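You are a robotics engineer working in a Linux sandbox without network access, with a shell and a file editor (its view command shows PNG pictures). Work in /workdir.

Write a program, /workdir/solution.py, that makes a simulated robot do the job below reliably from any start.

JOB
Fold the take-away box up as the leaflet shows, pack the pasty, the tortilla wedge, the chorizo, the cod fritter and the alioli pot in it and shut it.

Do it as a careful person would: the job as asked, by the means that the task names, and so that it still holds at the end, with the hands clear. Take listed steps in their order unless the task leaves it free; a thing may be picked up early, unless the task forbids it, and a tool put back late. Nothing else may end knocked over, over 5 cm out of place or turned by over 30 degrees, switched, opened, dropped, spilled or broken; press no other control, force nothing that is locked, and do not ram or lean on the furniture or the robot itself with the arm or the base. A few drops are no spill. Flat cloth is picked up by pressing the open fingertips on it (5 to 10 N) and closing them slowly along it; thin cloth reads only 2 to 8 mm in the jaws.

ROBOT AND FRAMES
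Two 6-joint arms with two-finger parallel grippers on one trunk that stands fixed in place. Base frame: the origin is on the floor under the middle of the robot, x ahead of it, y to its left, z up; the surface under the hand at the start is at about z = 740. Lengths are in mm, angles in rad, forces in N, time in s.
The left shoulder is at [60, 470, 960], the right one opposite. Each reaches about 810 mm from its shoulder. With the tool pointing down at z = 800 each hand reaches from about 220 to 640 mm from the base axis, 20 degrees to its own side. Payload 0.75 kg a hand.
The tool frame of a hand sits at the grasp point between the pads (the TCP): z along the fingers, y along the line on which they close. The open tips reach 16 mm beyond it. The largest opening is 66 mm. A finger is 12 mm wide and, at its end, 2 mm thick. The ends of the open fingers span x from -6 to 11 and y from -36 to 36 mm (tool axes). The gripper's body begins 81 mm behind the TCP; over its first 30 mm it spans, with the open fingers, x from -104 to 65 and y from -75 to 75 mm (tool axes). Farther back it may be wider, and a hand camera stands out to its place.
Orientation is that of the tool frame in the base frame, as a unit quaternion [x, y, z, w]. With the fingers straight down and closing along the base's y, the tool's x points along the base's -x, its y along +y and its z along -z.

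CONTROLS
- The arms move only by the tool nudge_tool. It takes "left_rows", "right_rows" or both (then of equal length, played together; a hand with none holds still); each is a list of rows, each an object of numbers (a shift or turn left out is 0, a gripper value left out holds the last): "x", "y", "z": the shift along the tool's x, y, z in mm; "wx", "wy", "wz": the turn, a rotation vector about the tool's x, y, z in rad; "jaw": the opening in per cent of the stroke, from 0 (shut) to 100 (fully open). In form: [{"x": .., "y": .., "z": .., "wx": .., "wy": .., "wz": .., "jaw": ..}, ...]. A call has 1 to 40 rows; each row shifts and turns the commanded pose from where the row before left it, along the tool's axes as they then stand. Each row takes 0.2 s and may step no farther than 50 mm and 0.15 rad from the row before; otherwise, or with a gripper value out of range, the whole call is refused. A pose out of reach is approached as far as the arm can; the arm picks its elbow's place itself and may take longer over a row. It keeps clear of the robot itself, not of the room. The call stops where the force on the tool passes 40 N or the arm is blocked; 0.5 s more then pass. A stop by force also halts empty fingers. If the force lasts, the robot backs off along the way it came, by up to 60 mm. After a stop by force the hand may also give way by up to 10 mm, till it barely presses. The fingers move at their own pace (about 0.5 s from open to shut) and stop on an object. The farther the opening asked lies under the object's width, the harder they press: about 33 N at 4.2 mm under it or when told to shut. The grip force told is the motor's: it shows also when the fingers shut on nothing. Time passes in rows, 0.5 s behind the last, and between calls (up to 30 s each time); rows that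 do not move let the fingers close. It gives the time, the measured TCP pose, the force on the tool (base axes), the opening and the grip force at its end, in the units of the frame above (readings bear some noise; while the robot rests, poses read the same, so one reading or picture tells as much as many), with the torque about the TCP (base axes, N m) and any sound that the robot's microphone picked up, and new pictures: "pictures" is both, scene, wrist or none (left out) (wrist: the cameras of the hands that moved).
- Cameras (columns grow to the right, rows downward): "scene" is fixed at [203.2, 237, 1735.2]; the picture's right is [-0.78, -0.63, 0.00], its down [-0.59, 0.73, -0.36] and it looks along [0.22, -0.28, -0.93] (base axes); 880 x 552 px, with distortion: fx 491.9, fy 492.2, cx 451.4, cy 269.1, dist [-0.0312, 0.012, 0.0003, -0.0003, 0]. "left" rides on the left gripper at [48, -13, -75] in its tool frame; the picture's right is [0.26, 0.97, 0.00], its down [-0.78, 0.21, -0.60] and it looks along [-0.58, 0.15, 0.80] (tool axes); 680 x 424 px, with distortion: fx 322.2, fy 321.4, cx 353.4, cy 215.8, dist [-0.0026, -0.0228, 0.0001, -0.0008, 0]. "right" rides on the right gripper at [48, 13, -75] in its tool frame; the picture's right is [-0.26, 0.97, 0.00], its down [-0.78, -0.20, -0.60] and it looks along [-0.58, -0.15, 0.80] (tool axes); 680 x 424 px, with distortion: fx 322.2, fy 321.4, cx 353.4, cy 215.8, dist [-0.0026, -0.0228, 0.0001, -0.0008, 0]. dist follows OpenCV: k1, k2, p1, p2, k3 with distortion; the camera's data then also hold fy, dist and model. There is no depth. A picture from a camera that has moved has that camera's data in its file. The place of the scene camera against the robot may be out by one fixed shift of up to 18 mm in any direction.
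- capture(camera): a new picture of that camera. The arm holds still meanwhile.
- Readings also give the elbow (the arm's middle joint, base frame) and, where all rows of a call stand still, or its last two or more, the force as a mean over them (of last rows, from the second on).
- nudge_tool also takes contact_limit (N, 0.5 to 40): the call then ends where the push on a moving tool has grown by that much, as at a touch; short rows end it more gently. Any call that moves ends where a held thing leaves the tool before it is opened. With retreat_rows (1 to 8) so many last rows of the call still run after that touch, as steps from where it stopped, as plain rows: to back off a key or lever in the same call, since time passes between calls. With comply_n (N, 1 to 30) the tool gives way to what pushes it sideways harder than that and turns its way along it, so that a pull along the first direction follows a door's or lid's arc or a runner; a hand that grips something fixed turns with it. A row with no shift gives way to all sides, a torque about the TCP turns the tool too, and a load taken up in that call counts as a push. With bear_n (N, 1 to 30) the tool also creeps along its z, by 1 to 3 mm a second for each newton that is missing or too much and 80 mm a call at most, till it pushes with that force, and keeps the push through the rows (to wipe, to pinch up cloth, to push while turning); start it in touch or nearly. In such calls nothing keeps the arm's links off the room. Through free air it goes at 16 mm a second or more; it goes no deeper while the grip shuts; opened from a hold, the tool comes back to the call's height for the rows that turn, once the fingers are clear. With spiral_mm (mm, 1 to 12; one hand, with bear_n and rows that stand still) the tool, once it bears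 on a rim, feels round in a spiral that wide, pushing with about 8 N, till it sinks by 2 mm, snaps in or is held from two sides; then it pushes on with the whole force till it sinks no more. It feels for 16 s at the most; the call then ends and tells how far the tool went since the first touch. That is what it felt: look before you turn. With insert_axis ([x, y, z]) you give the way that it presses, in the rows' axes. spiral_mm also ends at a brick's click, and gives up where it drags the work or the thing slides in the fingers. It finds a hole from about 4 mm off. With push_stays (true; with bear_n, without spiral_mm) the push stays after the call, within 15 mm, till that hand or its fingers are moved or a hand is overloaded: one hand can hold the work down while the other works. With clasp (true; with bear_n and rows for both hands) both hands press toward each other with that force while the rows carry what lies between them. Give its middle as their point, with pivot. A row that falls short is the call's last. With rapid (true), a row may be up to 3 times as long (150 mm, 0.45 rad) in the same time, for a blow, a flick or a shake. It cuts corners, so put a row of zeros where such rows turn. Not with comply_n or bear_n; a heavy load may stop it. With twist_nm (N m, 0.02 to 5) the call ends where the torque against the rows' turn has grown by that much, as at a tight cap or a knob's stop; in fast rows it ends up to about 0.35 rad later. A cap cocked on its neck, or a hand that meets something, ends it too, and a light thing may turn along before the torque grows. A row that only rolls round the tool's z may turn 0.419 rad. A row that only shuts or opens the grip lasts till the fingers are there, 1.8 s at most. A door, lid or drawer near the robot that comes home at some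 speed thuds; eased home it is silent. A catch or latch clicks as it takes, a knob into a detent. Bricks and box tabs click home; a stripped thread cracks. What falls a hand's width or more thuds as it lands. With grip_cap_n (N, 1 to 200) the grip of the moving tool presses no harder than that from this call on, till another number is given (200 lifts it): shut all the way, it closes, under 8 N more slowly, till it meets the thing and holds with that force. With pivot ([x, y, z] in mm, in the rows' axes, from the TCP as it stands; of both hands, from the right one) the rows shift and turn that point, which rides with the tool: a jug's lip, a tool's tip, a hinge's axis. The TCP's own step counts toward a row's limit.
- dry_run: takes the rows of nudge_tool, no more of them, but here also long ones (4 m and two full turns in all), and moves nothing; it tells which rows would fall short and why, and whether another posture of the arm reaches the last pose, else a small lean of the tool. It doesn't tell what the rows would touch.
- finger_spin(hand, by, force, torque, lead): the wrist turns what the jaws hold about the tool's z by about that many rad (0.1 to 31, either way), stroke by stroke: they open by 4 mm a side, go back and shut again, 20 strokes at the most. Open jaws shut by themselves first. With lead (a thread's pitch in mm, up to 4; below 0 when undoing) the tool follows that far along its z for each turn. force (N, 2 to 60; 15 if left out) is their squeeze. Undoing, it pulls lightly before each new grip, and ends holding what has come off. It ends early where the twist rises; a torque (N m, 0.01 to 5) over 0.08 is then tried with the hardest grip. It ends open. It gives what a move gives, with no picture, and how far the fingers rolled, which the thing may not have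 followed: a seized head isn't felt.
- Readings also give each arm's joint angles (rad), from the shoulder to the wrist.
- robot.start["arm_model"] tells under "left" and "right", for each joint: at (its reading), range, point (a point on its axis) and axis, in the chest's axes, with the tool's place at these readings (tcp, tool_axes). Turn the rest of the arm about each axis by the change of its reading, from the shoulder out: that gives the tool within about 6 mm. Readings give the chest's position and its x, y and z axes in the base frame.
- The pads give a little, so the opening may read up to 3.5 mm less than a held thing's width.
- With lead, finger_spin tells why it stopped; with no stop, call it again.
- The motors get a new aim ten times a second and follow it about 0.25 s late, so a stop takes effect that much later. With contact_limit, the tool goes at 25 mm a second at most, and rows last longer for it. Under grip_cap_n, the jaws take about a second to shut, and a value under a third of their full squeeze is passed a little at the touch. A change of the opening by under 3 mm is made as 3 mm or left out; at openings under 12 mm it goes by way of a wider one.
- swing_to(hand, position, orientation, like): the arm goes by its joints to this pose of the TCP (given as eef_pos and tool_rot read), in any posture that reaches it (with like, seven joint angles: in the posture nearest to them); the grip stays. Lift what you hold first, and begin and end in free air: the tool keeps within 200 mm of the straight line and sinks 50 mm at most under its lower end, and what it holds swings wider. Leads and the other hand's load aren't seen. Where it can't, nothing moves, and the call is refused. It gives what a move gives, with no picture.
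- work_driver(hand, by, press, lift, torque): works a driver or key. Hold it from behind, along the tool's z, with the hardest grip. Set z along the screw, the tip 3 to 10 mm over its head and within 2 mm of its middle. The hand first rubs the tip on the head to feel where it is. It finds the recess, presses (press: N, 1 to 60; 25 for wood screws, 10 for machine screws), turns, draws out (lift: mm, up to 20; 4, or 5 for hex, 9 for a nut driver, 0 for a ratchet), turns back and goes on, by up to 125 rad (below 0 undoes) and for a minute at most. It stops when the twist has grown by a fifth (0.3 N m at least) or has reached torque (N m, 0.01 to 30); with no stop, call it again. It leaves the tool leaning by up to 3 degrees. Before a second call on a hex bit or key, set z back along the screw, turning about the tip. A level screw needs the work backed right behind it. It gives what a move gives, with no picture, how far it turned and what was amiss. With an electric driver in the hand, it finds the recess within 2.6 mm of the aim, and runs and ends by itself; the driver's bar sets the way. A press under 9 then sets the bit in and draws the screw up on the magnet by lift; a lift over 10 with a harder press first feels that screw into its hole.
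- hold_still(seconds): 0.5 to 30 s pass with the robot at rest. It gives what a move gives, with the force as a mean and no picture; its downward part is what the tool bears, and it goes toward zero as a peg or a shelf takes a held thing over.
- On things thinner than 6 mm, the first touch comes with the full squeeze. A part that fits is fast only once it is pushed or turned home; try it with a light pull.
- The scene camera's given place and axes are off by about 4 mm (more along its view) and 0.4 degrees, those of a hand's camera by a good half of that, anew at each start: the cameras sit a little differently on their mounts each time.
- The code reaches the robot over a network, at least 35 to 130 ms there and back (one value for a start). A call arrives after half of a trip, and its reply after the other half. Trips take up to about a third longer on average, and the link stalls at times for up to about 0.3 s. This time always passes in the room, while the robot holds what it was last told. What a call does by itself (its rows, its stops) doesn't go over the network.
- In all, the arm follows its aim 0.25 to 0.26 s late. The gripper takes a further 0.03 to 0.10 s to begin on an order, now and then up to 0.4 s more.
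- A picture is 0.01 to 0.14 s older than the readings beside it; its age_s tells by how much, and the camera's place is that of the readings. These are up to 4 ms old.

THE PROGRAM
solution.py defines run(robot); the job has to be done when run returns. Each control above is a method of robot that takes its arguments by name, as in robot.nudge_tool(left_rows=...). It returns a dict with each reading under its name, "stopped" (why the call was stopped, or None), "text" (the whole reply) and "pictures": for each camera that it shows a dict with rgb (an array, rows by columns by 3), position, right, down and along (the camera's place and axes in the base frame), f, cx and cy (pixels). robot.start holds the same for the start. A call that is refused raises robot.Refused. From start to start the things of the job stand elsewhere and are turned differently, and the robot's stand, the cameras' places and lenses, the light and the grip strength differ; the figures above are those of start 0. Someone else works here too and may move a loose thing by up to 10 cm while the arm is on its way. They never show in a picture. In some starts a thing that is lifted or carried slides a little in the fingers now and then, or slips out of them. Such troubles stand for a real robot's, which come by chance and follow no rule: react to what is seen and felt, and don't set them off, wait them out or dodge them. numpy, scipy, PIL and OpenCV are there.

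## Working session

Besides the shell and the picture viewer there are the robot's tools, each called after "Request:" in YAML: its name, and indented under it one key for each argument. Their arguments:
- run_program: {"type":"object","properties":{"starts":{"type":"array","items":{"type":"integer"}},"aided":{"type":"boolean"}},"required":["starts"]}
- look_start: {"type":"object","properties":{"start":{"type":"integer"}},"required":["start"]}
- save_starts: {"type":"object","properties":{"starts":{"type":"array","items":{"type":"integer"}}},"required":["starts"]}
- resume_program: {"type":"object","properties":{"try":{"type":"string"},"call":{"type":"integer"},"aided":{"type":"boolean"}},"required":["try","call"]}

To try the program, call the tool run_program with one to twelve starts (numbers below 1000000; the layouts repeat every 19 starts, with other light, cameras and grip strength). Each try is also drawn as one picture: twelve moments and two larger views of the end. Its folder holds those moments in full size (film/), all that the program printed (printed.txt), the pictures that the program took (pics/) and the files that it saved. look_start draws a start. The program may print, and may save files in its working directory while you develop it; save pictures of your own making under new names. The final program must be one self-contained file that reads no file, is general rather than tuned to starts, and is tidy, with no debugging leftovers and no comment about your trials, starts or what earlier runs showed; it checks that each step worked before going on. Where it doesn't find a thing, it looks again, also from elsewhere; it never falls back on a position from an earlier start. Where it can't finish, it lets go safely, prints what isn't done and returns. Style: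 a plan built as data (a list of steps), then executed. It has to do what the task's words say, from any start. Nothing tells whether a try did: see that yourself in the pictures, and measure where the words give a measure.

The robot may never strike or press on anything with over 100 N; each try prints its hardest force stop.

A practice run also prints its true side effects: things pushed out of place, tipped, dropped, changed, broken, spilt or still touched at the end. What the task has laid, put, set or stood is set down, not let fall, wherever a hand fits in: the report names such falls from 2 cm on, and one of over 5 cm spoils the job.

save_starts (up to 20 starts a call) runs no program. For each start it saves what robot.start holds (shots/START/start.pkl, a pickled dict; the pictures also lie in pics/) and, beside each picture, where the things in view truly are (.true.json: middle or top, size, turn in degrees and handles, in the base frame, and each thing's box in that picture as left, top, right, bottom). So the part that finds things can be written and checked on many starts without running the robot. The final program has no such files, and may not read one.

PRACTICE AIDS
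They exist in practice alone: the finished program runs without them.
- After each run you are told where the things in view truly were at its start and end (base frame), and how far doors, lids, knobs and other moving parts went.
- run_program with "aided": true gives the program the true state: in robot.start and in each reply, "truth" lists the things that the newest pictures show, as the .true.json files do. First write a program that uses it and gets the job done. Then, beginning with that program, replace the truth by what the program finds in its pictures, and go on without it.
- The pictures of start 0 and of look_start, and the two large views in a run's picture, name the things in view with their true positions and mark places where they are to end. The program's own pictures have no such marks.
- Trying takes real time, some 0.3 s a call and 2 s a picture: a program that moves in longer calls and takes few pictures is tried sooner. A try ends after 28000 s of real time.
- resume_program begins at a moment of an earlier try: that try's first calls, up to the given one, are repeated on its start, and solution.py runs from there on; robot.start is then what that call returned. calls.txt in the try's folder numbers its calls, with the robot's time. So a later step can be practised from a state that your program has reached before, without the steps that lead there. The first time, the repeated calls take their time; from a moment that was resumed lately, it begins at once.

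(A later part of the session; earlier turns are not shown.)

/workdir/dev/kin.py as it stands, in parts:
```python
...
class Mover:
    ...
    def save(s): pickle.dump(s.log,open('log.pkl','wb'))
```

```bash
cd /workdir
python3 - <<'E'
import glob,os
from PIL import Image, ImageDraw
for s in (415,417):
    fs=sorted(glob.glob(f'runs/115_start{s}/pics/*_right.png'))
    print(s,[os.path.basename(f)[:3] for f in fs if int(os.path.basename(f)[:3])>300])
for s in (421,422):
    fs=sorted(glob.glob(f'runs/115_start{s}/pics/*.png'))
    print(s,[os.path.basename(f)[:-4] for f in fs if int(os.path.basename(f)[:3])>380])
E
cat b.sh lg.sh; ls dev; cat runs/115_start417/pics/$(ls runs/115_start417/pics | grep right.json | tail -1)
```

```text
415 ['332', '336', '338', '348', '350', '354', '356', '371', '375', '377', '392', '396', '398', '408', '410', '414', '416', '426', '428', '432', '434', '444', '446', '451', '453', '463']
417 ['335', '339', '341', '351', '353', '357', '359', '374', '378', '380', '395', '399', '401', '416', '420', '422']
421 ['383_left', '383_scene', '387_right', '389_right', '392_left', '392_scene', '393_right', '395_right', '401_left', '401_scene', '405_right', '407_right', '411_left', '411_scene', '412_right', '414_right', '420_left', '420_scene', '424_right', '427_scene', '458_left', '458_scene', '472_left', '472_scene', '474_scene', '501_left', '501_scene', '515_left', '515_scene', '517_scene', '543_left', '543_scene']
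422 ['382_left', '382_scene', '383_right', '385_right', '391_left', '391_scene', '395_right', '397_right', '400_left', '400_scene', '401_right', '403_right', '409_left', '409_scene', '413_right', '415_right', '419_left', '419_scene', '420_right', '422_right', '428_left', '428_scene', '432_right', '435_scene', '466_left', '466_scene', '480_left', '480_scene', '482_scene', '509_left', '509_scene', '523_left', '523_scene', '525_scene', '551_left', '551_scene', '565_left', '565_scene', '567_scene', '593_left', '593_scene']
#!/bin/bash
# ./b.sh [RUN STEP] ; UNTIL=step
cd /workdir/dev; cat arm.py ctl.py box.py see.py bench.py fold.py lid.py pack.py close.py plan.py dbg.py > ../solution.py
echo "RESUME=('$1','$2'); UNTIL='$UNTIL'" >> ../solution.py
if [ -n "$1" ]; then python3 -c "
import pickle; m=pickle.load(open('/workdir/runs/$1/marks.pkl','rb')); k=[n for n in m if '$2' in n][0]; print(k,'call',pickle.loads(m[k])['n'])"; fi
#!/bin/bash
# lg.sh RUN FROM [LINES] [WIDTH]
sed -n "/== .*$2/,\$p" runs/$1/log.txt | grep -v "^blob\|^pot score" | sed "s/box \[/[/; s/y-36[0-9]/y0/; s/np.float64//g" | python3 dev/flt.py "$5" | head -${3:-20} | cut -c1-${4:-170}
arm.py
bench.py
box.py
cal1.pkl
cal1.py
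cal2.py
cal3.py
close.py
ctl.py
dbg.py
e1.py
e10.py
e11.py
e12.py
e2.py
e20.py
e21.py
e22.py
e23.py
e24.py
e3.py
e4.py
e5.py
e6.py
e7.py
e8.py
e9.py
e_cal.py
e_servo.py
e_shape.py
errs.pkl
f1.py
f2.py
f3.py
f4.py
fake.py
flt.py
fold.py
fold_old.py
fs.py
g1.py
g2.py
g3.py
g4.py
jw.py
kin.py
lg.py
lid.py
mont.py
moves.py
mv2.py
old
pack.py
pk.py
plan.py
raw.py
ro.py
ro2.py
rp.py
s1.py
s2.py
s3.py
s4.py
s5.py
s6.py
see.py
servo.py
servo2.py
shp.py
srch.py
t1.py
tips.py
v1.py
v10.py
v11.py
v12.py
v2.py
v3.py
v4.py
v5.py
v6.py
v7.py
v8.py
v9.py
{"position": [384.4, -333.5, 863.3], "right": [-0.9922, 0.1202, 0.0316], "down": [0.1084, 0.7123, 0.6935], "along": [0.061, 0.6916, -0.7198], "f": 322.2, "cx": 353.4, "cy": 215.8, "fy": 321.4, "dist": [-0.0026, -0.0228, 0.0001, -0.0008, 0], "model": "radial", "age_s": 0.05}
```

```bash
cd /workdir && cat dev/see.py
```

```text
# ---------------------------------------------------------------- seeing

def table_colour(picture):
    rgb = np.reshape(picture["rgb"], (-1, 3))
    return np.median(rgb[rgb[:, 2] >= np.percentile(rgb[:, 2], 94)], 0)


class View:
    """A picture, sorted into card and table, and the true place of its camera; white is how that camera shows the table."""

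    def __init__(self, picture, place, white):
        self.place = place
        self.focal, self.centre = vec(picture["f"], picture.get("fy", picture["f"])), vec(picture["cx"], picture["cy"])
        self.distortion = picture.get("dist", np.zeros(5))
        rgb = cv2.GaussianBlur(np.asarray(picture["rgb"], np.float32), (0, 0), 0.7)
        self.colour = rgb / np.float32(white * max(table_colour(picture)[2] / white[2], 0.7))
        smooth = cv2.GaussianBlur(self.colour, (0, 0), 1.0)
        self.light = smooth.mean(2)
        self.tint = (smooth[..., 0] - smooth[..., 2]) / (smooth.sum(2) + 0.03)
        card = (self.tint > 0.07) & (self.tint < 0.3) & (self.light > 0.16)
        self.kind = card * np.float32(1) - ((self.tint < 0.055) & (self.light > 0.45))  # card 1, table -1, else 0

    def moved(self, place):
        view = copy.copy(self)
        view.place = place
        return view

    def project(self, points):
        """The pixels of these points; those that lie far out of view are drawn in toward it."""
        local = (points - self.place[0]) @ self.place[1]
        xy = local[..., :2] / np.maximum(local[..., 2:], 10)
        r2 = np.minimum((xy ** 2).sum(-1, keepdims=True), 2.0)
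        k1, k2, p1, p2, k3 = self.distortion
        skew = 2 * (xy @ vec(p2, p1))[..., None] * xy + r2 * vec(p2, p1)
        return (xy * (1 + r2 * (k1 + r2 * (k2 + r2 * k3))) + skew) * self.focal + self.centre


def sample(image, pixels):
    return map_coordinates(image, [pixels[..., 1], pixels[..., 0]], order=1)


def rim_points():
    """Points round each panel of the flat blank, on both faces: the panel's number, the point, and its edge's way."""
    found = []
    for number, (parent, point, out, outline) in enumerate(PANELS.values()):
        for a, b in zip(outline, np.roll(outline, -1, 0)):
            if parent and abs(((a + b) / 2 - point[:2]) @ out[:2]) < 1:
                continue  # the edge along its own crease tells nothing of a panel
            length = np.linalg.norm(b - a)
            way = (b - a) / max(length, 1)
            found += [[number, *(a + way * t), 0, *way, 0] for t in np.arange(4, length - 3, 6)]
    found = np.array(found)
    return np.tile(found[:, 0].astype(int), 2), np.vstack([found[:, 1:4], found[:, 1:4] + CARD * EZ]), np.tile(found[:, 4:], (2, 1))


RIM_PANEL, RIM_POINT, RIM_WAY = rim_points()


def rim_places(box, which, along=0.0):
    shifts, turns = map(np.array, zip(*map(box.frame, PANELS)))
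    panels = RIM_PANEL[which]
    return shifts[panels] + np.einsum("nij,nj->ni", turns[panels], RIM_POINT[which] + along * RIM_WAY[which])


class Edges(NamedTuple):
    """Rim points of the box, their pixels in a picture, and the outward normals there."""
    which: np.ndarray
    pixels: np.ndarray
    normals: np.ndarray

    def misfit(self, view, box):
        return ((view.project(rim_places(box, self.which)) - self.pixels) * self.normals).sum(1)


def silhouette(view, box):
    mask = np.zeros(view.kind.shape, np.float32)
    for name, (*_, corners) in PANELS.items():
        for z in (0, CARD):
            pixels = view.project(box.place(np.c_[corners, np.full(len(corners), z)], name))
            cv2.fillPoly(mask, [np.round(np.clip(pixels, -3000, 3000) * 8).astype(np.int32)], 1, shift=3)
    return mask


def outline(view, box):
    """Where the box ought to stand out against its background."""
    mask = silhouette(view, box)
    which = np.arange(len(RIM_PANEL))
    pixels = view.project(rim_places(box, which))
    ways = view.project(rim_places(box, which, 1.0)) - pixels
    normals = ways[:, ::-1] * (1, -1) / (np.linalg.norm(ways, axis=1)[:, None] + 1e-9)
    normals *= np.where(sample(mask, pixels + 5 * normals) > sample(mask, pixels - 5 * normals), -1, 1)[:, None]
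    outermost = ((pixels - np.roll(pixels, len(pixels) // 2, 0)) * normals).sum(1) >= 0
    free = sum(sample(mask, pixels + k * normals) for k in (2.5, 5, 8)) < 0.2
    framed = ((pixels > 6) & (pixels < np.subtract(mask.shape[::-1], 7))).all(1)
    keep = outermost & free & framed & (sample(mask, pixels - 4 * normals) > 0.9)
    return Edges(which[keep], pixels[keep], normals[keep])


def strongest_step(score, pixels, normals, reach):
    """For profiles taken every half pixel along the normals: which have a peak, and at which pixel."""
    offsets = np.arange(-reach, reach + 0.1, 0.5)
    k = np.clip((score * (1 - 0.6 * np.abs(offsets) / reach)).argmax(1), 1, len(offsets) - 2)
    before, peak, after = (score[np.arange(len(k)), k + d] for d in (-1, 0, 1))
    fine = np.clip(0.5 * (before - after) / np.minimum(before - 2 * peak + after, -1e-6), -1, 1)
    return np.minimum(before, after) > 0, pixels + normals * (offsets[k] + fine / 2)[:, None]


def profiles(image, pixels, normals, reach, shift):
    return sample(image, pixels[:, None] + normals[:, None] * (np.arange(-reach, reach + 0.1, 0.5) + shift)[:, None])


def find_edges(view, box, reach):
    """The steps from card to table that lie within reach of the box's outline, in pixels."""
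    which, pixels, normals = outline(view, box)

    def along(image, shift):
        return profiles(image, pixels, normals, reach, shift)

    blue = view.colour[..., 2]
    step = along(blue, 0.7) - along(blue, -0.7) + along(view.tint, -1) - along(view.tint, 1)
    good, pixels = strongest_step(step * (along(view.kind, -3.5) > 0.5) * (along(view.kind, 3) < -0.5), pixels, normals, reach)
    return Edges(which[good], pixels[good], normals[good])


def settle(residuals, x, spread, scale):
    """Robust least squares for values that are thought to lie within their spread of zero."""
    for _ in range(4):
        r = residuals(x)
        slopes = np.transpose([residuals(x + d) - r for d in np.diag(spread) / 1000]) * 1000
        weights = 0.25 / (scale ** 2 + r ** 2)
        normal = slopes.T @ (slopes * weights[:, None]) + np.eye(len(x))
        x = x - spread * np.linalg.solve(normal, slopes.T @ (weights * r) + x / spread)
    return x


def align(state, spread, reaches):
    """Fits the values for which state gives the box and the views of it, from coarse to fine."""
    x = np.zeros(len(spread))
    for reach in reaches:
        box, views = state(x)
        found = [find_edges(view, box, reach) for view in views]

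        def residuals(values):
            box, views = state(values)
            return np.concatenate([edges.misfit(view, box) for edges, view in zip(found, views)])

        x = settle(residuals, x, spread, reach / 6)
    return x, found


def agreement(view, box):
    """How many points of the outline the picture bears out, and how many it belies."""
    _, pixels, normals = outline(view, box)
    inside, outside = sample(view.kind, pixels - 4 * normals), sample(view.kind, pixels + 4 * normals)
    return np.sum((inside > 0.5) & (outside < -0.5)), np.sum((inside < -0.5) | (outside > 0.5))


def search(views, box, reach):
    """The box shifted within reach and turned to where its outline parts card from table best."""
    span, turns = np.arange(-reach, reach + 1, 10.0), np.arange(-36, 37, 4)
    shifts = np.stack(np.meshgrid(span, span, [0.0]), -1).reshape(-1, 1, 3)
    scores = np.zeros((len(turns), len(shifts)))
    for view in views:
        which, pixels, normals = (values[::4] for values in outline(view, box))
        points = rim_places(box, which)
        depth = (points - view.place[0]) @ view.place[1][:, 2:]
        across = normals @ view.place[1][:, :2].T * (depth > 0)
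        for k, angle in enumerate(turns):
            for side in (-1, 1):
                probes = box.p + (points + 9 * side * across - box.p) @ rz(rad(angle)).T
                scores[k] -= side * sample(view.kind, view.project(probes + shifts)).sum(1)
    k, i = np.unravel_index(scores.argmax(), scores.shape)
    return Box(box.p + shifts[i, 0], rz(rad(turns[k])) @ box.R, box.folds)


def fit_box(views, box, spreads):
    """The box as the views show it; spreads tells by how many degrees each crease may be out."""

    def state(x):
        folds = {name: box.folds.get(name, 0) + change for name, change in zip(spreads, x[3:])}
        return Box(box.p + vec(x[0], x[1], 0), rz(rad(x[2])) @ box.R, folds), views

    return state(align(state, vec(12, 12, 4, *spreads.values()), (30, 18, 10, 5, 3))[0])[0]


def fit_camera(view, box, shift, swing):
    """The view with its camera put where the flat blank shows it to be, and the edges that show it."""
    p, R = view.place

    def state(x):
        return box, [view.moved((p + x[:3], turn(x[3:]) @ R))]

    reaches = [reach for reach in (50, 35, 20, 10, 5, 3) if reach <= swing * 1000 + 14]
    x, (edges,) = align(state, np.repeat((shift, swing), 3), reaches)
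    return state(x)[1][0], edges


def finger_rims():
    """Points on the edges of the open fingers that a hand's camera sees, with the edges' ways and the fingers' middles."""
    points, ways, middles = [], [], []
    for side in (-1, 1):
        y = fingertip(1, OPEN)[1]
        for start, way, count in (((-0.6, y, 16), (-0.354, 0.096, -1), 16), ((-0.6, y, 16), (0.53, 0, 0), 8),
                                  ((8.9, y + 2.9, 16), (0.21, 0.4, -1), 16)):
            points += [(vec(*start) + 2 * k * vec(*way)) * (1, side, 1) for k in range(1, count + 1)]
            ways += [vec(*way) * (1, side, 1)] * count
            middles += [vec(3.5, side * y, 0)] * count
    return np.array(points), np.array(ways), np.array(middles)


def finger_misfit(arm, views):
    """A function that tells, for errors of the arm, how far the fingers would show from where they do."""
    points, ways, middles = finger_rims()
    light = np.mean([view.colour.mean(2) for view in views], 0)

    def misfit(errors):
        return ((views[0].moved(arm.lens(errors)).project(points) - found) * normals).sum(1)[good]

    errors = np.zeros(len(ARM_SPREAD))
    for reach in (16, 8, 3):
        view = views[0].moved(arm.lens(errors))
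        pixels = view.project(points)
        normals = (view.project(points + ways) - pixels)[:, ::-1] * (1, -1)
        normals *= (np.sign(((pixels - view.project(middles)) * normals).sum(1)) / np.linalg.norm(normals, axis=1))[:, None]
        step = profiles(light, pixels, normals, reach, 0.7) - profiles(light, pixels, normals, reach, -0.7)
        good, found = strongest_step(step * (step > 0.03) * (profiles(light, pixels, normals, reach, -3) < 0.3), pixels, normals, reach)
        errors = settle(misfit, errors, ARM_SPREAD, reach / 6)
    return misfit


ARM_SPREAD = vec(0.02, 0.01, 0.01, 0.04, 0.04, 0.04, 6, 6, 6, 2.5, 2.5, 2.5, 0.004, 0.004, 0.004)


def fit_arm(arm, sights, box, unsure):
    """The arm's errors and the blank's place that explain the sights (readings, view, edges), and what they leave over."""
    fingers = finger_misfit(arm, [view for _, view, _ in sights])

    def blank(x):
        return Box(box.p + vec(x[-3], x[-2], 0), rz(rad(x[-1])) @ box.R)

    def outlines(x):
        return np.concatenate([edges.misfit(view.moved(arm.camera(q, x)), blank(x)) for q, view, edges in sights])

    x, spread = np.r_[arm.errors, 0, 0, 0], np.r_[ARM_SPREAD, vec(15, 15, 1) * unsure]
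    for scale in (20, 4, 1.5):
        x = settle(lambda x: np.r_[outlines(x), fingers(x) * 2 * scale], x, spread, scale)
    return x[:-3], blank(x), np.percentile(np.abs(outlines(x)), 75)


def mismatch(view, box):
    """The area, in square millimetres, in which the picture shows card for table or table for card."""
    mask = silhouette(view, box)
    wrong = np.where(mask > 0, view.kind < -0.5, view.kind > 0.5).astype(np.uint8)
    scale = np.linalg.norm(box.p - view.place[0]) / view.focal[0]
    return cv2.erode(wrong, np.ones((3, 3), np.uint8)).sum() * scale ** 2


def scan_fold(views, box, panel):
    """The box with this crease at the angle that the views bear out best, or as it is if they bear that out as well."""

    def cost(shape):
        return sum(mismatch(view, shape) for view in views)

    best = min((box.folded({panel: angle}) for angle in range(0, 110, 8)), key=cost)
    note('scan', short(panel), best.folds[panel], round(cost(box) - cost(best)), end=';')
    return best if cost(best) < cost(box) - 200 else box
```

```bash
cd /workdir && cat dev/bench.py dev/close.py
```

```text
class Bench(Rig):
    """The robot with all that it has found out about the table and the box."""

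    def __init__(self, robot):
        super().__init__(robot)
        self.scene = camera_place(robot.start["pictures"]["scene"])
        self.white = {"scene": table_colour(robot.start["pictures"]["scene"])}  # how each camera shows the table
        self.vantage = 330, 90, 90  # distance, bearing and slope from which the left hand looks at the box
        self.box = None
        self.edge = None  # x of the table's near edge
        self.way_down = []  # the poses by which the right hand can set down what it holds
        self.foods = {}  # where each was last seen
        self.grasps = Counter()  # how often each has been taken

    def views(self, arm, pictures="wrist"):
        taken = self.call("nudge_tool", **{arm.side + "_rows": [{}]}, pictures=pictures)["pictures"]
        self.white.setdefault(arm.side, table_colour(taken[arm.side]))  # a hand's first look is at the blank on the table
        places = {arm.side: arm.camera(), "scene": self.scene}
        return [View(taken[camera], place, self.white[camera]) for camera, place in places.items() if camera in taken]

    def viewpoints(self, arm, target, distance, bearing, slope, room=40):
        """The poses, with room around them, in which the hand's camera looks at the target from this side."""
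        lens, view = arm.lens()
        along = -rz(rad(bearing)) @ vec(np.cos(rad(slope)), 0, np.sin(rad(slope)))
        poses = [Pose(target - distance * along, axes(along, rz(rad(roll)) @ EX) @ view.T, lens, OPEN) for roll in range(5, 360, 20)]
        measure = self.clearance(arm, OPEN, self.box)
        return [pose for pose in poses if self.ease(arm, [pose]) > 0.7 and measure([arm.posture(pose)])[0] > room]

    def watch(self, arm, target, distance, bearing, slope):
        """Takes the hand's camera there, or as near as may be, with the picture's length along the table."""
        for more, aside, flatter in itertools.product((0, 40, -40), (0, 45, -45, 90, -90, 180), (0, 12, 24)):
            poses = self.viewpoints(arm, target, distance + more, bearing + aside, slope - flatter)
            if poses:
                pose = max(poses, key=lambda pose: abs((pose.axes @ arm.lens()[1])[1, 0])
                           - 0.2 * np.abs(arm.posture(pose) - arm.aim).max())
                return self.travel(arm, pose, self.box)
        raise Trouble(f"the {arm.side} hand finds no place to look from")

    def look(self, *changed):
        """Measures the box anew; changed names the creases that may lie anywhere."""
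        middle = (2 * self.box.p + self.box.place((0, -246, 0), "lid")) / 3
        for vantage in (self.vantage, (380, 135, 65), (400, 70, 55)):
            self.watch(self.left, middle, *vantage)
            views = self.views(self.left, "both")
            for lost in (False, True):
                spreads = {**dict.fromkeys(self.box.folds, 7 if lost else 2), **dict.fromkeys(changed, 10)}
                box = fit_box(views, search(views, self.box, 140) if lost else self.box, spreads)
                for panel in changed:
                    box = fit_box(views, scan_fold(views, box, panel), spreads)
                borne, belied = np.sum([agreement(view, box) for view in views], 0)
                report(self, box, borne, belied, views)
                if borne > 80 and belied < 0.12 * borne:
                    self.box = box
                    return box
        raise Trouble("the box can't be made out")

    def overview(self):
        return View(self.robot.capture(camera="scene")["pictures"]["scene"], self.scene, self.white["scene"])

    def approach(self, arm, pose):
        """Takes the hand to a pose beside the box, and makes sure that the box has stayed meanwhile."""
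        self.travel(arm, pose, self.box)
        self.check_stayed([self.overview()])

    def check_stayed(self, views):
        borne, belied = np.sum([agreement(view, self.box) for view in views], 0); note(f'  approach {borne}/{belied}')
        if belied > 12 + 0.3 * borne:
            raise Trouble("the box has been moved")

    def press(self, arm, pose, force):
        """Sets the fingertips down from above on the card at this pose, and presses."""
        self.approach(arm, pose.raised(72))
        self.line(arm, [pose.raised(8)], step=15)
        self.line(arm, [pose, pose._replace(push=-force * EZ)], step=3)

    def lift_off(self, arm):
        here = Pose(*arm.pose(arm.aim), np.zeros(3))
        self.line(arm, [here.raised(height) for height in (0, 8, 85)], step=15)


def table_edge(view):
    """The x at which the bright table begins."""
    xs = np.arange(130.0, 380, 2)
    points = np.stack(np.meshgrid(xs, np.arange(-200.0, 550, 10), [TABLE]), -1)[:, :, 0]
    profile = np.percentile(sample(view.light, view.project(points)), 75, axis=0)
    return xs[2 + np.argmax(profile[4:] - profile[:-4])]


def find_blank(bench):
    """Finds the flat blank in the scene picture, with the arms drawn aside if they hide too much of it."""
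    for arm in bench.arms.values():
        bench.anchor(arm)
    for arm in (None, bench.left, bench.right):
        if arm:
            park(bench, arm)
        view = bench.overview()
        box = fit_box([view], search([view], Box(vec(470, 250, TABLE), np.eye(3)), 220), {})
        borne, belied = agreement(fit_camera(view, box, 12, 0.007)[0], box)
        if borne > 110 and belied < 0.1 * borne:
            bench.box, bench.edge = box, table_edge(view)
            bench.far = max(bench.far, box.p[0] + 175)
            return
    raise Trouble("the blank is not to be seen")


def park(bench, arm):
    bench.travel(arm, Pose(vec(380, np.sign(arm.shoulder[1]) * 420, 960), hand(90), gap=OPEN), bench.box)


def gauge(bench, side, stretch, count):
    """Learns how the arm truly stands against its readings, from pictures of the flat blank in many postures."""
    arm, first = bench.arms[side], side == "left"
    if not first:
        bench.look()
    blank = bench.box
    poses = [pose for y, x in zip(np.linspace(*stretch, 4), (-50, 50, -50, 50))
             for distance, bearing, slope in [(270, 0, 90)] + [(210, b, s) for b in range(0, 360, 45) for s in (70, 48)]
             for pose in bench.viewpoints(arm, blank.place((x, y, 0)), distance, bearing, slope, room=60)]
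    postures = np.array([arm.posture(pose) for pose in poses]) * (2, 1, 1, 1, 2, 0.7)
    chosen = [int(np.argmax([pose.point[2] for pose in poses]))]
    while len(chosen) < count:
        apart = np.linalg.norm(postures[:, None] - postures[chosen], axis=2).min(1)
        chosen.append(int(np.argmax(apart - 0.4 * np.linalg.norm(postures - postures.mean(0), axis=1))))
    sights, misfit = [], np.inf
    for index in chosen[:1] + sorted(chosen[1:], key=lambda k: postures[k, 5]):
        bench.travel(arm, poses[index], bench.box)
        view, edges = fit_camera(bench.views(arm)[0], bench.box, 12, 0.04)
        borne, belied = agreement(view, bench.box)
        note(f'{borne}/{belied}', end=' ')
        if borne > 40 and belied < 0.1 * borne:
            sights.append((arm.q, view, edges))
            arm.errors, bench.box, misfit = fit_arm(arm, sights, blank, 1 if first else 0.01)
    note('\n   misfit %.2f' % misfit, np.round(arm.errors[:6] * 1000), arm.errors[6:12])
    if len(sights) < 0.7 * count or misfit > 3:
        bench.box = blank
        bench.look()
        raise Trouble("the pictures don't agree")
    if first:
        park(bench, arm)
        bench.scene = fit_camera(bench.overview(), bench.box, 12, 0.007)[0].place
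        bench.edge += bench.box.p[0] - blank.p[0]


# ---------------------------------------------------------------- shutting

AJAR = 58  # with the lid bent no farther than this, the flap hangs well above the front wall


def swing_lid(bench):
    """The right hand blocks the front wall; the left pushes the lid over, sliding down it to stand the back wall up.

    The push has to come close to the lid's crease: if that gives first, the wings run into the ears.
    """
    left, right, box = bench.left, bench.right, bench.box

    def block(off, z):
        return Pose(box.place((0, 104 + off, z)), box.R @ hand(-90, 45, -90), gap=0)

    def behind(back, lid, r, dip, gap, push=0, off=0, drag=0):
        shape = box.folded({"back": back, "lid": lid})
        R = box.R @ rx(-rad(dip)) @ axes(EY, -EZ)
        return Pose(shape.place((0, -149.5 - r, -off), "lid"), R, fingertip(-1, gap), gap,
                    shape.frame("lid")[1] @ vec(0, drag, push))

    if box.folds["back"] < 35:
        now = box.folds["back"], box.folds["lid"], 178, 21, 12, 0
        rising = [(30, 36, 150, 12, 12, 1, 0, 1), (34, 37, 70, 16, 24, 2, 0, 2), (45, 36, 15, 29, 24, 3, 0, 3),
                  (68, 34, 12, 32, 28, 5, 0, 2)]
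    else:
        now, rising = (box.folds["back"], box.folds["lid"], 12, 32, 28, 0), []
    keys = [(*now, 14, 0), (*now, 0, 0), *rising, (91, 33, 12, 32, 33, 7, 0, 1), (91, 35, 45, 34, OPEN, 7, 0, 0),
            (91, 48, 45, 42, OPEN, 6, 0, 2), (91, AJAR, 45, 49, OPEN, 6, 0, 1)]
    start = behind(*keys[0])
    bench.approach(right, block(30, 70))
    bench.line(right, [block(12, 27), block(2, 27)], step=15); say('stop', right)
    bench.travel(left, start._replace(point=start.point - 50 * box.R[:, 1]), box)
    bench.line(left, [start]); say('under')
    for a, b in zip(keys, keys[1:]):
        bench.line(left, sweep(behind, [a, b], (4, 2, 10, 5, 8, 2, 4, 2)), loose=True); say(str(b))
    bench.line(left, [astride_rear(box, AJAR)] * 2, loose=True); say('astride')
    bench.line(right, [block(40, 70)])


def astride_rear(box, lid, forward=0):
    """One finger on the back wall and one on the half-shut lid."""
    shape = box.folded({"back": 90, "lid": lid})
    top, wall = shape.place((0, -194.5, 0), "lid"), shape.place((0, -130, 0), "back")
    gap = np.linalg.norm(top - wall) + 0.8
    return Pose(wall, axes(np.cross(top - wall, box.R[:, 0]), wall - top), fingertip(1, gap), gap,
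                forward * box.R[:, 1] - 6 * EZ)


def shut(bench):
    """With the left hand astride the rear, the right one bends the flap in behind the front wall and presses the lid home."""
    put_back(bench)
    left, right, box = bench.left, bench.right, bench.box

    def astride_flap(lid, flap, off=0, wide=0, down=0, back=0):
        shape = box.folded({"back": 90, "lid": lid, "flap": flap})
        top, face = shape.place((0, -302.5, 0), "lid"), shape.place((0, -369.5, -wide), "flap")
        gap = min(np.linalg.norm(face - top) + 0.8, OPEN)
        R = axes(np.cross(face - top, box.R[:, 0]), top - face)
        return Pose(top - off * R[:, 2], R, fingertip(1, gap), gap, -down * EZ - back * box.R[:, 1])

    def on_lid(lid, lean, gap, down, back):
        top = box.folded({"back": 90, "lid": lid}).place((0, -302.5, 0), "lid")
        return Pose(top, box.R @ hand(-90, lean, -90), fingertip(1, gap), gap, -down * EZ - back * box.R[:, 1])

    def follow(make, keys, per, rear):
        for k in range(len(keys) - 1):
            poses = sweep(make, keys[k:k + 2], per)
            backing = [astride_rear(box, *values) for values in np.linspace(*rear[k:k + 2], len(poses) + 1)[1:]]
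            bench.together({right: poses, left: backing}, loose=True); say(str(keys[k + 1]), right)
            if right.shortfall() > 13:
                raise Trouble("the flap has caught on the front wall")

    swing_lid(bench)
    bend = np.clip(box.folds["flap"], 45, 76)
    tuck = [(62, bend, 42, 10, 0, 0), (65, bend, 0, 10, 0, 0), (69, 76, 0, 4, 1, 0), (71, 110, 0, 0, 2, 5),
            (78, 110, 0, 0, 2, 5), (81.5, 106, 0, 0, 2, 5)]
    # The hand rolls round its upper fingertip and opens little by little, so that the lid can't spring up meanwhile.
    press = [(81.5, 30, 44, 2, 5), (82, 17, 44, 3, 2), (85, 4, OPEN, 4, 0), (90, 4, OPEN, 4, 0), (90, 4, OPEN, 15, 0)]
    bench.travel(right, astride_flap(*tuck[0]), box.folded({"back": 90, "lid": 62}))
    follow(astride_flap, tuck, (2, 5, 10, 5, 2, 2), [(AJAR, 0)] * 3 + [(60, 5), (65, 5), (66, 5)])
    follow(on_lid, press, (1.5, 3, 3.5, 4, 3), [(66, 5), (66, 2)] + [(66, 0)] * 3)
    for arm in (left, right):
        here = Pose(*arm.pose(arm.aim), np.zeros(3))
        bench.line(arm, [here.drawn_back(length) for length in (0, 10, 90)], step=15); say('off', arm)
    bench.box = box.folded({"back": 89, "lid": 92, "flap": 87})
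    park(bench, right)
```

```bash
cd /workdir && python3 - <<'E'
from PIL import Image, ImageDraw
rows=[(417,('353','357','359','380')),(415,('356','377','396','398'))]
W=Image.new('RGB',(4*476,2*297))
for j,(s,ns) in enumerate(rows):
    for i,n in enumerate(ns):
        t=Image.open(f'runs/115_start{s}/pics/{n}_right.png').convert('RGB').resize((476,297))
        ImageDraw.Draw(t).text((4,4),f'{s} {n}',fill=(255,255,0))
        W.paste(t,(i*476,j*297))
W.save('/tmp/wedge.png')
rows=[(421,('458_left','458_scene','472_left','543_left')),(422,('466_left','466_scene','480_left','593_left'))]
W=Image.new('RGB',(4*476,2*297))
for j,(s,ns) in enumerate(rows):
    for i,n in enumerate(ns):
        t=Image.open(f'runs/115_start{s}/pics/{n}.png').convert('RGB').resize((476,297))
        ImageDraw.Draw(t).text((4,4),f'{s} {n}',fill=(255,255,0))
        W.paste(t,(i*476,j*297))
W.save('/tmp/shutck.png')
E
cat dev/dbg.py; cat dev/rp.py | head -40
```

```text
import pickle, os, time, traceback
np.set_printoptions(precision=1,suppress=True,linewidth=200)
LONG={'right side':'near side','left side':'far side','right front ear':'near front ear','left front ear':'far front ear','right back ear':'near back ear','left back ear':'far back ear','front wall':'front','wall top':'rim','inner wall':'liner','back wall':'back','lid':'lid','right lid wing':'near wing','left lid wing':'far wing','lid flap':'flap'}
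def short(n): return n if ' ' not in n else ''.join(w[0] for w in n.split())
G={}; LOG=[]
def note(*a,end='\n'): LOG.append(' '.join(map(str,a))+end)
class Spy:
    """Logs each call; keeps the latest truth."""
    def __init__(s,robot):
        s.r=robot; s.start=robot.start; s.Refused=robot.Refused; s.log=[]; s.ang={}; s.n=0; s.box=None; s.things={}; s.see(robot.start)
    def see(s,r):
        s.fresh={}
        for t in r.get('truth',[]):
            s.things[t['name']]=t
            if t['name']=='take-away box': s.box=t
            if 'now' in t and t['name'][14:] in LONG: s.ang[LONG[t['name'][14:]]]=s.fresh[LONG[t['name'][14:]]]=t['now']
        if r.get('heard'): note('   HEARD',r['heard'])
        if r.get('stopped'): note('   STOP #%d'%s.n,r['stopped'][:110])
    def __getattr__(s,name):
        def f(**k):
            r=getattr(s.r,name)(**k); s.n+=1; s.see(r); s.t=r.get('t',0); s.log.append((name,k,{a:b for a,b in r.items() if a!='pictures'})); return r
        return f
    def state(s): return (f"#{s.n} box {[int(x) for x in s.box['centre']]} y{s.box['yaw']-180:.0f} t{s.box['tilt']:.0f} " if s.box else f'#{s.n} ')+' '.join(f"{short(k)}={v:.0f}" for k,v in s.fresh.items() if abs(v)>1.9)
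def say(tag,arm=None):
    spy,b=G['spy'],G['bench']; arm=arm or b.left
    note(' ',tag,spy.state(),'| gap',arm.gap,'F',np.round(b.reply[arm.side+"_wrist_force"]).astype(int),'gf %.0f'%b.reply[arm.side+'_gripper_force'],'err',np.round(arm.pose()[0]-arm.pose(arm.aim)[0]).astype(int))
def report(bench,box,borne,belied,views):
    spy=G['spy']; t=spy.box; G.setdefault('looks',[]).append((spy.n,bench.box.p,bench.box.R,bench.box.folds,box.p,box.R,box.folds,[v.place for v in views],dict(spy.fresh),t))
    note(f'  look #{spy.n} {borne}/{belied}',box.p[:2],'%.1f'%box.yaw,('d %s %.1f'%(box.p[:2]-t['centre'][:2],np.degrees(wrap(rad(box.yaw-t['yaw']+180))))) if t else '',' '.join(f'{short(k)}={v:.0f}'+(f'({spy.fresh[k]:.0f})' if k in spy.fresh else '') for k,v in box.folds.items()))
def tell(name,spot):
    t=G['spy'].things.get(name); note('  food',name,spot.point[:2],'%.0f'%spot.bearing,('d %s %.0f z %.0f'%(spot.point[:2]-t['centre'][:2],(spot.bearing-t['yaw']+90)%180-90,t['centre'][2])) if t else '')
def snapshot(bench):
    return pickle.dumps(dict(n=G['spy'].n,arms={k:a.__dict__ for k,a in bench.arms.items()},box=bench.box and (bench.box.p,bench.box.R,bench.box.folds),rest=[tuple(p) for p in bench.way_down],foods={k:tuple(v) for k,v in bench.foods.items()},other={k:v for k,v in bench.__dict__.items() if k not in('robot','arms','left','right','reply','box','way_down','foods')}))
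def restore(bench,blob):
    d=pickle.loads(blob); G['spy'].n=d['n']; bench.__dict__.update(d['other'])
    for k,a in d['arms'].items(): bench.arms[k].__dict__.update(a)
    bench.box=d['box'] and Box(*d['box']); bench.way_down=[Pose(*p) for p in d['rest']] if isinstance(d['rest'],list) else []; bench.foods={k:Spot(*v) for k,v in d['foods'].items()}
def run(robot):
    spy=G['spy']=Spy(robot); first=0; marks={}; t0=time.time(); done=[]
    if RESUME[0]:
        spy.start=pickle.load(open('/workdir/shots/0/start.pkl','rb')); bench=G['bench']=Bench(spy)
        marks=pickle.load(open(f'/workdir/runs/{RESUME[0]}/marks.pkl','rb')); first=[s.name for s in PLAN].index([n for n in marks if RESUME[1] in n][0]); restore(bench,marks[PLAN[first].name])
        marks={k:v for k,v in marks.items() if pickle.loads(v)['n']<=spy.n}
    else: bench=G['bench']=Bench(spy)
    try:
        for step in PLAN[first:]:
            marks[step.name]=snapshot(bench); note(f'== {step.name} #{spy.n} t={getattr(spy,"t",0) if "t" in spy.__dict__ else 0:.0f} real={time.time()-t0:.0f}'); k=len(LOG)
            trouble=attempt(bench,step); again=sum('TROUBLE' in l for l in LOG[k:])
            if again: print(step.name,'|',*[l[8:70].strip()+';' for l in LOG[k:] if l.startswith('TROUBLE')])
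            if trouble: back_off(bench,False); print('GAVE UP'); break
            if UNTIL and UNTIL in step.name: break
        else: print('ALL DONE')
    except SystemExit: pass
    except Exception: print(traceback.format_exc()[-700:])
    finally:
        print('real %.0f s'%(time.time()-t0))
        open('log.txt','w').write(''.join(LOG)); pickle.dump(spy.log,open('log.pkl','wb')); pickle.dump(marks,open('marks.pkl','wb')); pickle.dump(G.get('looks'),open('looks.pkl','wb'))
"""Helpers to replay perception on the pictures of an unaided try."""
import json,glob,os,pickle,numpy as np,cv2
exec(open('/workdir/solution.py').read().split("\nimport pickle, os, time")[0])
np.set_printoptions(precision=1,suppress=True,linewidth=200)
def say(*a,**k): pass
note=report=tell=say
def pic(run,name):
    d=json.load(open(f'/workdir/runs/{run}/pics/{name}.json')); d['rgb']=cv2.imread(f'/workdir/runs/{run}/pics/{name}.png')[...,::-1].copy(); return d
def names(run,cam): return sorted((os.path.basename(f)[:-4] for f in glob.glob(f'/workdir/runs/{run}/pics/*_{cam}.png')),key=lambda n:int(n.split('_')[0]))
def arm_of(start,side): return Arm(side,pickle.load(open(f'/workdir/shots/{start}/start.pkl','rb')))
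def put(arm,p):
    lens,view=camera_place(p); R=view@arm.mount[1].T; arm.q=arm.inverse(lens-R@arm.mount[0],R)
```

View /tmp/wedge.png

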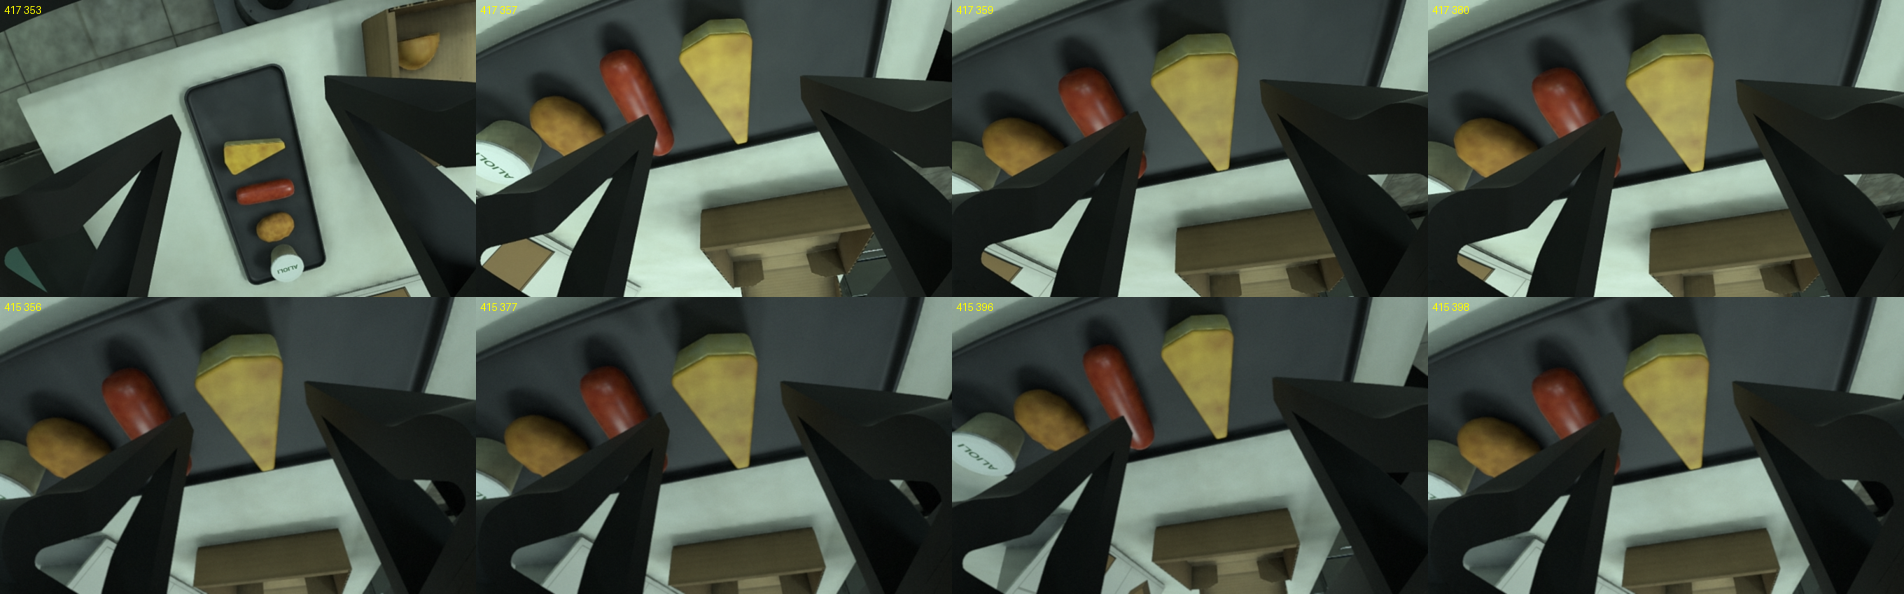

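View /tmp/shutck.png

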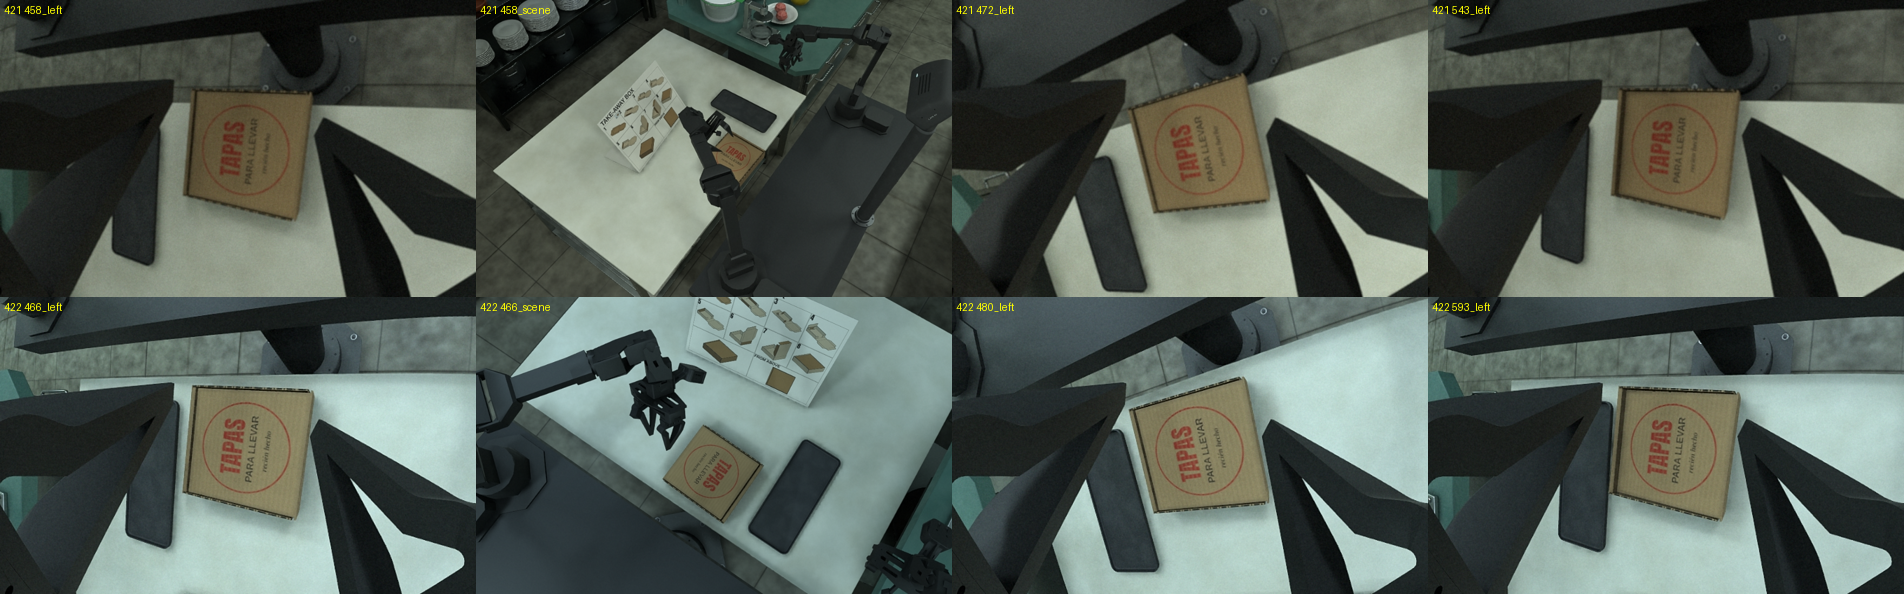

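```bash
cd /workdir/dev && cat ../ed.py; sed -n 1,60p v12.py; sed -n 1,200p arm.py | grep -n "def \|class "; sed -n 1,140p box.py
```

```text
def sub(f,a,b,n=1):
    f='/workdir/dev/'+f; s=open(f).read(); assert a in s,(f,a); open(f,'w').write(s.replace(a,b) if n==0 else s.replace(a,b,n))
def between(f,a,b,new):
    f='/workdir/dev/'+f; s=open(f).read(); i=s.index(a); j=s.index(b,i) if b else len(s); open(f,'w').write(s[:i]+new+s[j:])
import sys,json,pickle,time,glob,os
exec(''.join(open(f'/workdir/dev/{n}.py').read() for n in 'arm ctl box see bench fold lid pack close plan dbg'.split()))
from PIL import Image
new=find_food; s=open('/tmp/pack_before.py').read(); exec(s[s.index('def find_food'):s.index('def seek')]); old=find_food; n=0
for run in sorted(glob.glob('/workdir/runs/108_start3*'))+sorted(glob.glob('/workdir/runs/094_start*'))+sorted(glob.glob('/workdir/runs/086_start*')):
    M=pickle.load(open(run+'/marks.pkl','rb'))
    if 'pack the pasty' not in M: continue
    m=pickle.loads(M['pack the pasty']); white=m['other']['white']['right']
    for f in sorted(glob.glob(run+'/pics/*_right.json'))[11:]:
        j=json.load(open(f)); pic=dict(j,rgb=np.array(Image.open(f[:-4]+'png').convert('RGB'))); p,R=camera_place(pic)
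        v=View(pic,(p,R),white); c=p+R[:,2]*(744-p[2])/R[2,2]
        for name in list(FOODS)[:4]:
            a=new(v,name,c,150); b=old(v,name,c,150); n+=1
            if (a is None)!=(b is None) or a and (np.linalg.norm(a.point-b.point)>1 or -110<a.point[1]<-70): print(f[14:-11].replace('pics/',''),name[:7],a and a.point[:2],b and b.point[:2])
print(n)
26:class Trouble(Exception):
30:def vec(*v):
34:def unit(v):
38:def turn(v):
42:def turn_vector(R):
46:def rx(a):
51:def ry(a):
56:def rz(a):
61:def wrap(a):
65:def block_distance(points, low, high):
69:def axes(z, y):
76:def hand(closing, lean=0.0, toward=0.0):
82:def camera_place(picture):
97:def fingertip(finger, gap):
102:def hand_balls(gap):
110:class Pose(NamedTuple):
118:    def raised(self, height):
121:    def drawn_back(self, length):
125:class Arm:
128:    def __init__(self, side, reply):
139:    def read(self, reply):
146:    def chain(self, q):
159:    def forward(self, q):
162:    def inverse(self, p, R, flipped=False):
178:    def pose(self, q=None, errors=None):
184:    def lens(self, errors=None):
189:    def camera(self, q=None, errors=None):
193:    def shortfall(self):
197:    def balls(self, q, gap):


# ---------------------------------------------------------------- the box

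CARD = 3.0


def mirrored(half):
    return half + [(-x, y) for x, y in reversed(half)]


def blank_panels():
    """Each panel of the flat blank: its parent, a point on its crease, the way out from there, and its outline.

    The origin is the middle of the floor; y points to the front wall and x to the far side.
    """
    panels = {
        "floor": (None, (0, 0), (0, 1), mirrored([(96.5, 101.5), (96.5, -101.5)])),
        "front": ("floor", (0, 101.5), (0, 1), mirrored([(97, 149.5), (97, 101.5)])),
        "rim": ("front", (0, 149.5), (0, 1), mirrored([(93, 156.3), (93, 149.5)])),
        "liner": ("rim", (0, 156.3), (0, 1),
                  mirrored([(37, 203), (38, 206), (70, 206), (71, 203), (91, 203), (93, 156.3)])),
        "back": ("floor", (0, -101.5), (0, -1), mirrored([(96.5, -101.5), (96.5, -149.5)])),
        "lid": ("back", (0, -149.5), (0, -1), mirrored([(92, -149.5), (92, -342.5)])),
        "flap": ("lid", (0, -342.5), (0, -1), mirrored([(89, -342.5), (76, -382.5)])),
    }
    paired = {
        "side": ("floor", (96.5, 0), (1, 0), [(96.5, 100), (144.5, 100), (144.5, -100), (96.5, -100)]),
        "front ear": ("side", (121, 98), (0, 1), [(99, 158), (133, 158), (143, 138), (143, 98), (99, 98)]),
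        "back ear": ("side", (121, -98), (0, -1), [(99, -98), (143, -98), (143, -134), (133, -154), (99, -154)]),
        "wing": ("lid", (92, -255), (1, 0),
                 [(92, -154), (105, -160.5), (116, -171), (132, -198), (132, -321), (92, -337)]),
    }
    for where, sign in (("near ", -1), ("far ", 1)):
        for name, (parent, point, out, outline) in paired.items():
            flip = vec(sign, 1)
            panels[where + name] = (where + parent if parent in paired else parent, flip * point, flip * out,
                                    (flip * outline)[::sign])
    return {name: (parent, vec(*point, CARD / 2), vec(*out, 0), np.array(outline, float))
            for name, (parent, point, out, outline) in panels.items()}


PANELS = blank_panels()


class Box:
    """Where the floor of the box is, and how far each crease is folded, in degrees."""

    def __init__(self, p, R, folds=None):
        self.p, self.R, self.folds = p, R, dict(folds or {})
        self.frames = {"floor": (p, R)}

    @property
    def yaw(self):
        return np.degrees(np.arctan2(self.R[1, 0], self.R[0, 0]))

    def lying(self, x, y, yaw):
        return Box(vec(x, y, TABLE), rz(rad(yaw)), self.folds)

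    def folded(self, folds):
        return Box(self.p, self.R, {**self.folds, **folds})

    def tipped(self, point, axis, angle):
        """The box turned as a whole about a line of its own."""
        R = self.R @ turn(axis * rad(angle))
        return Box(self.p + (self.R - R) @ point, R, self.folds)

    def frame(self, panel="floor"):
        """The shift and turn that take this panel from the flat drawing to its place."""
        if panel not in self.frames:
            parent, point, out, _ = PANELS[panel]
            p, R = self.frame(parent)
            fold = turn(vec(out[1], -out[0], 0) * rad(self.folds.get(panel, 0)))
            self.frames[panel] = p + R @ (point - fold @ point), R @ fold
        return self.frames[panel]

    def place(self, point, panel="floor"):
        p, R = self.frame(panel)
        return p + np.asarray(point, float) @ R.T

    def distances(self, but=None):
        """A function that tells how far points are from the card, one panel left out if need be."""
        slabs = [(*self.frame(name), outline.min(0), outline.max(0)) for name, (*_, outline) in PANELS.items() if name != but]

        def measure(points):
            nearest = np.full(len(points), np.inf)
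            for p, R, low, high in slabs:
                local = (points - p) @ R
                nearest = np.minimum(nearest, block_distance(local, np.r_[low, 0], np.r_[high, CARD]))
            return nearest

        return measure
```

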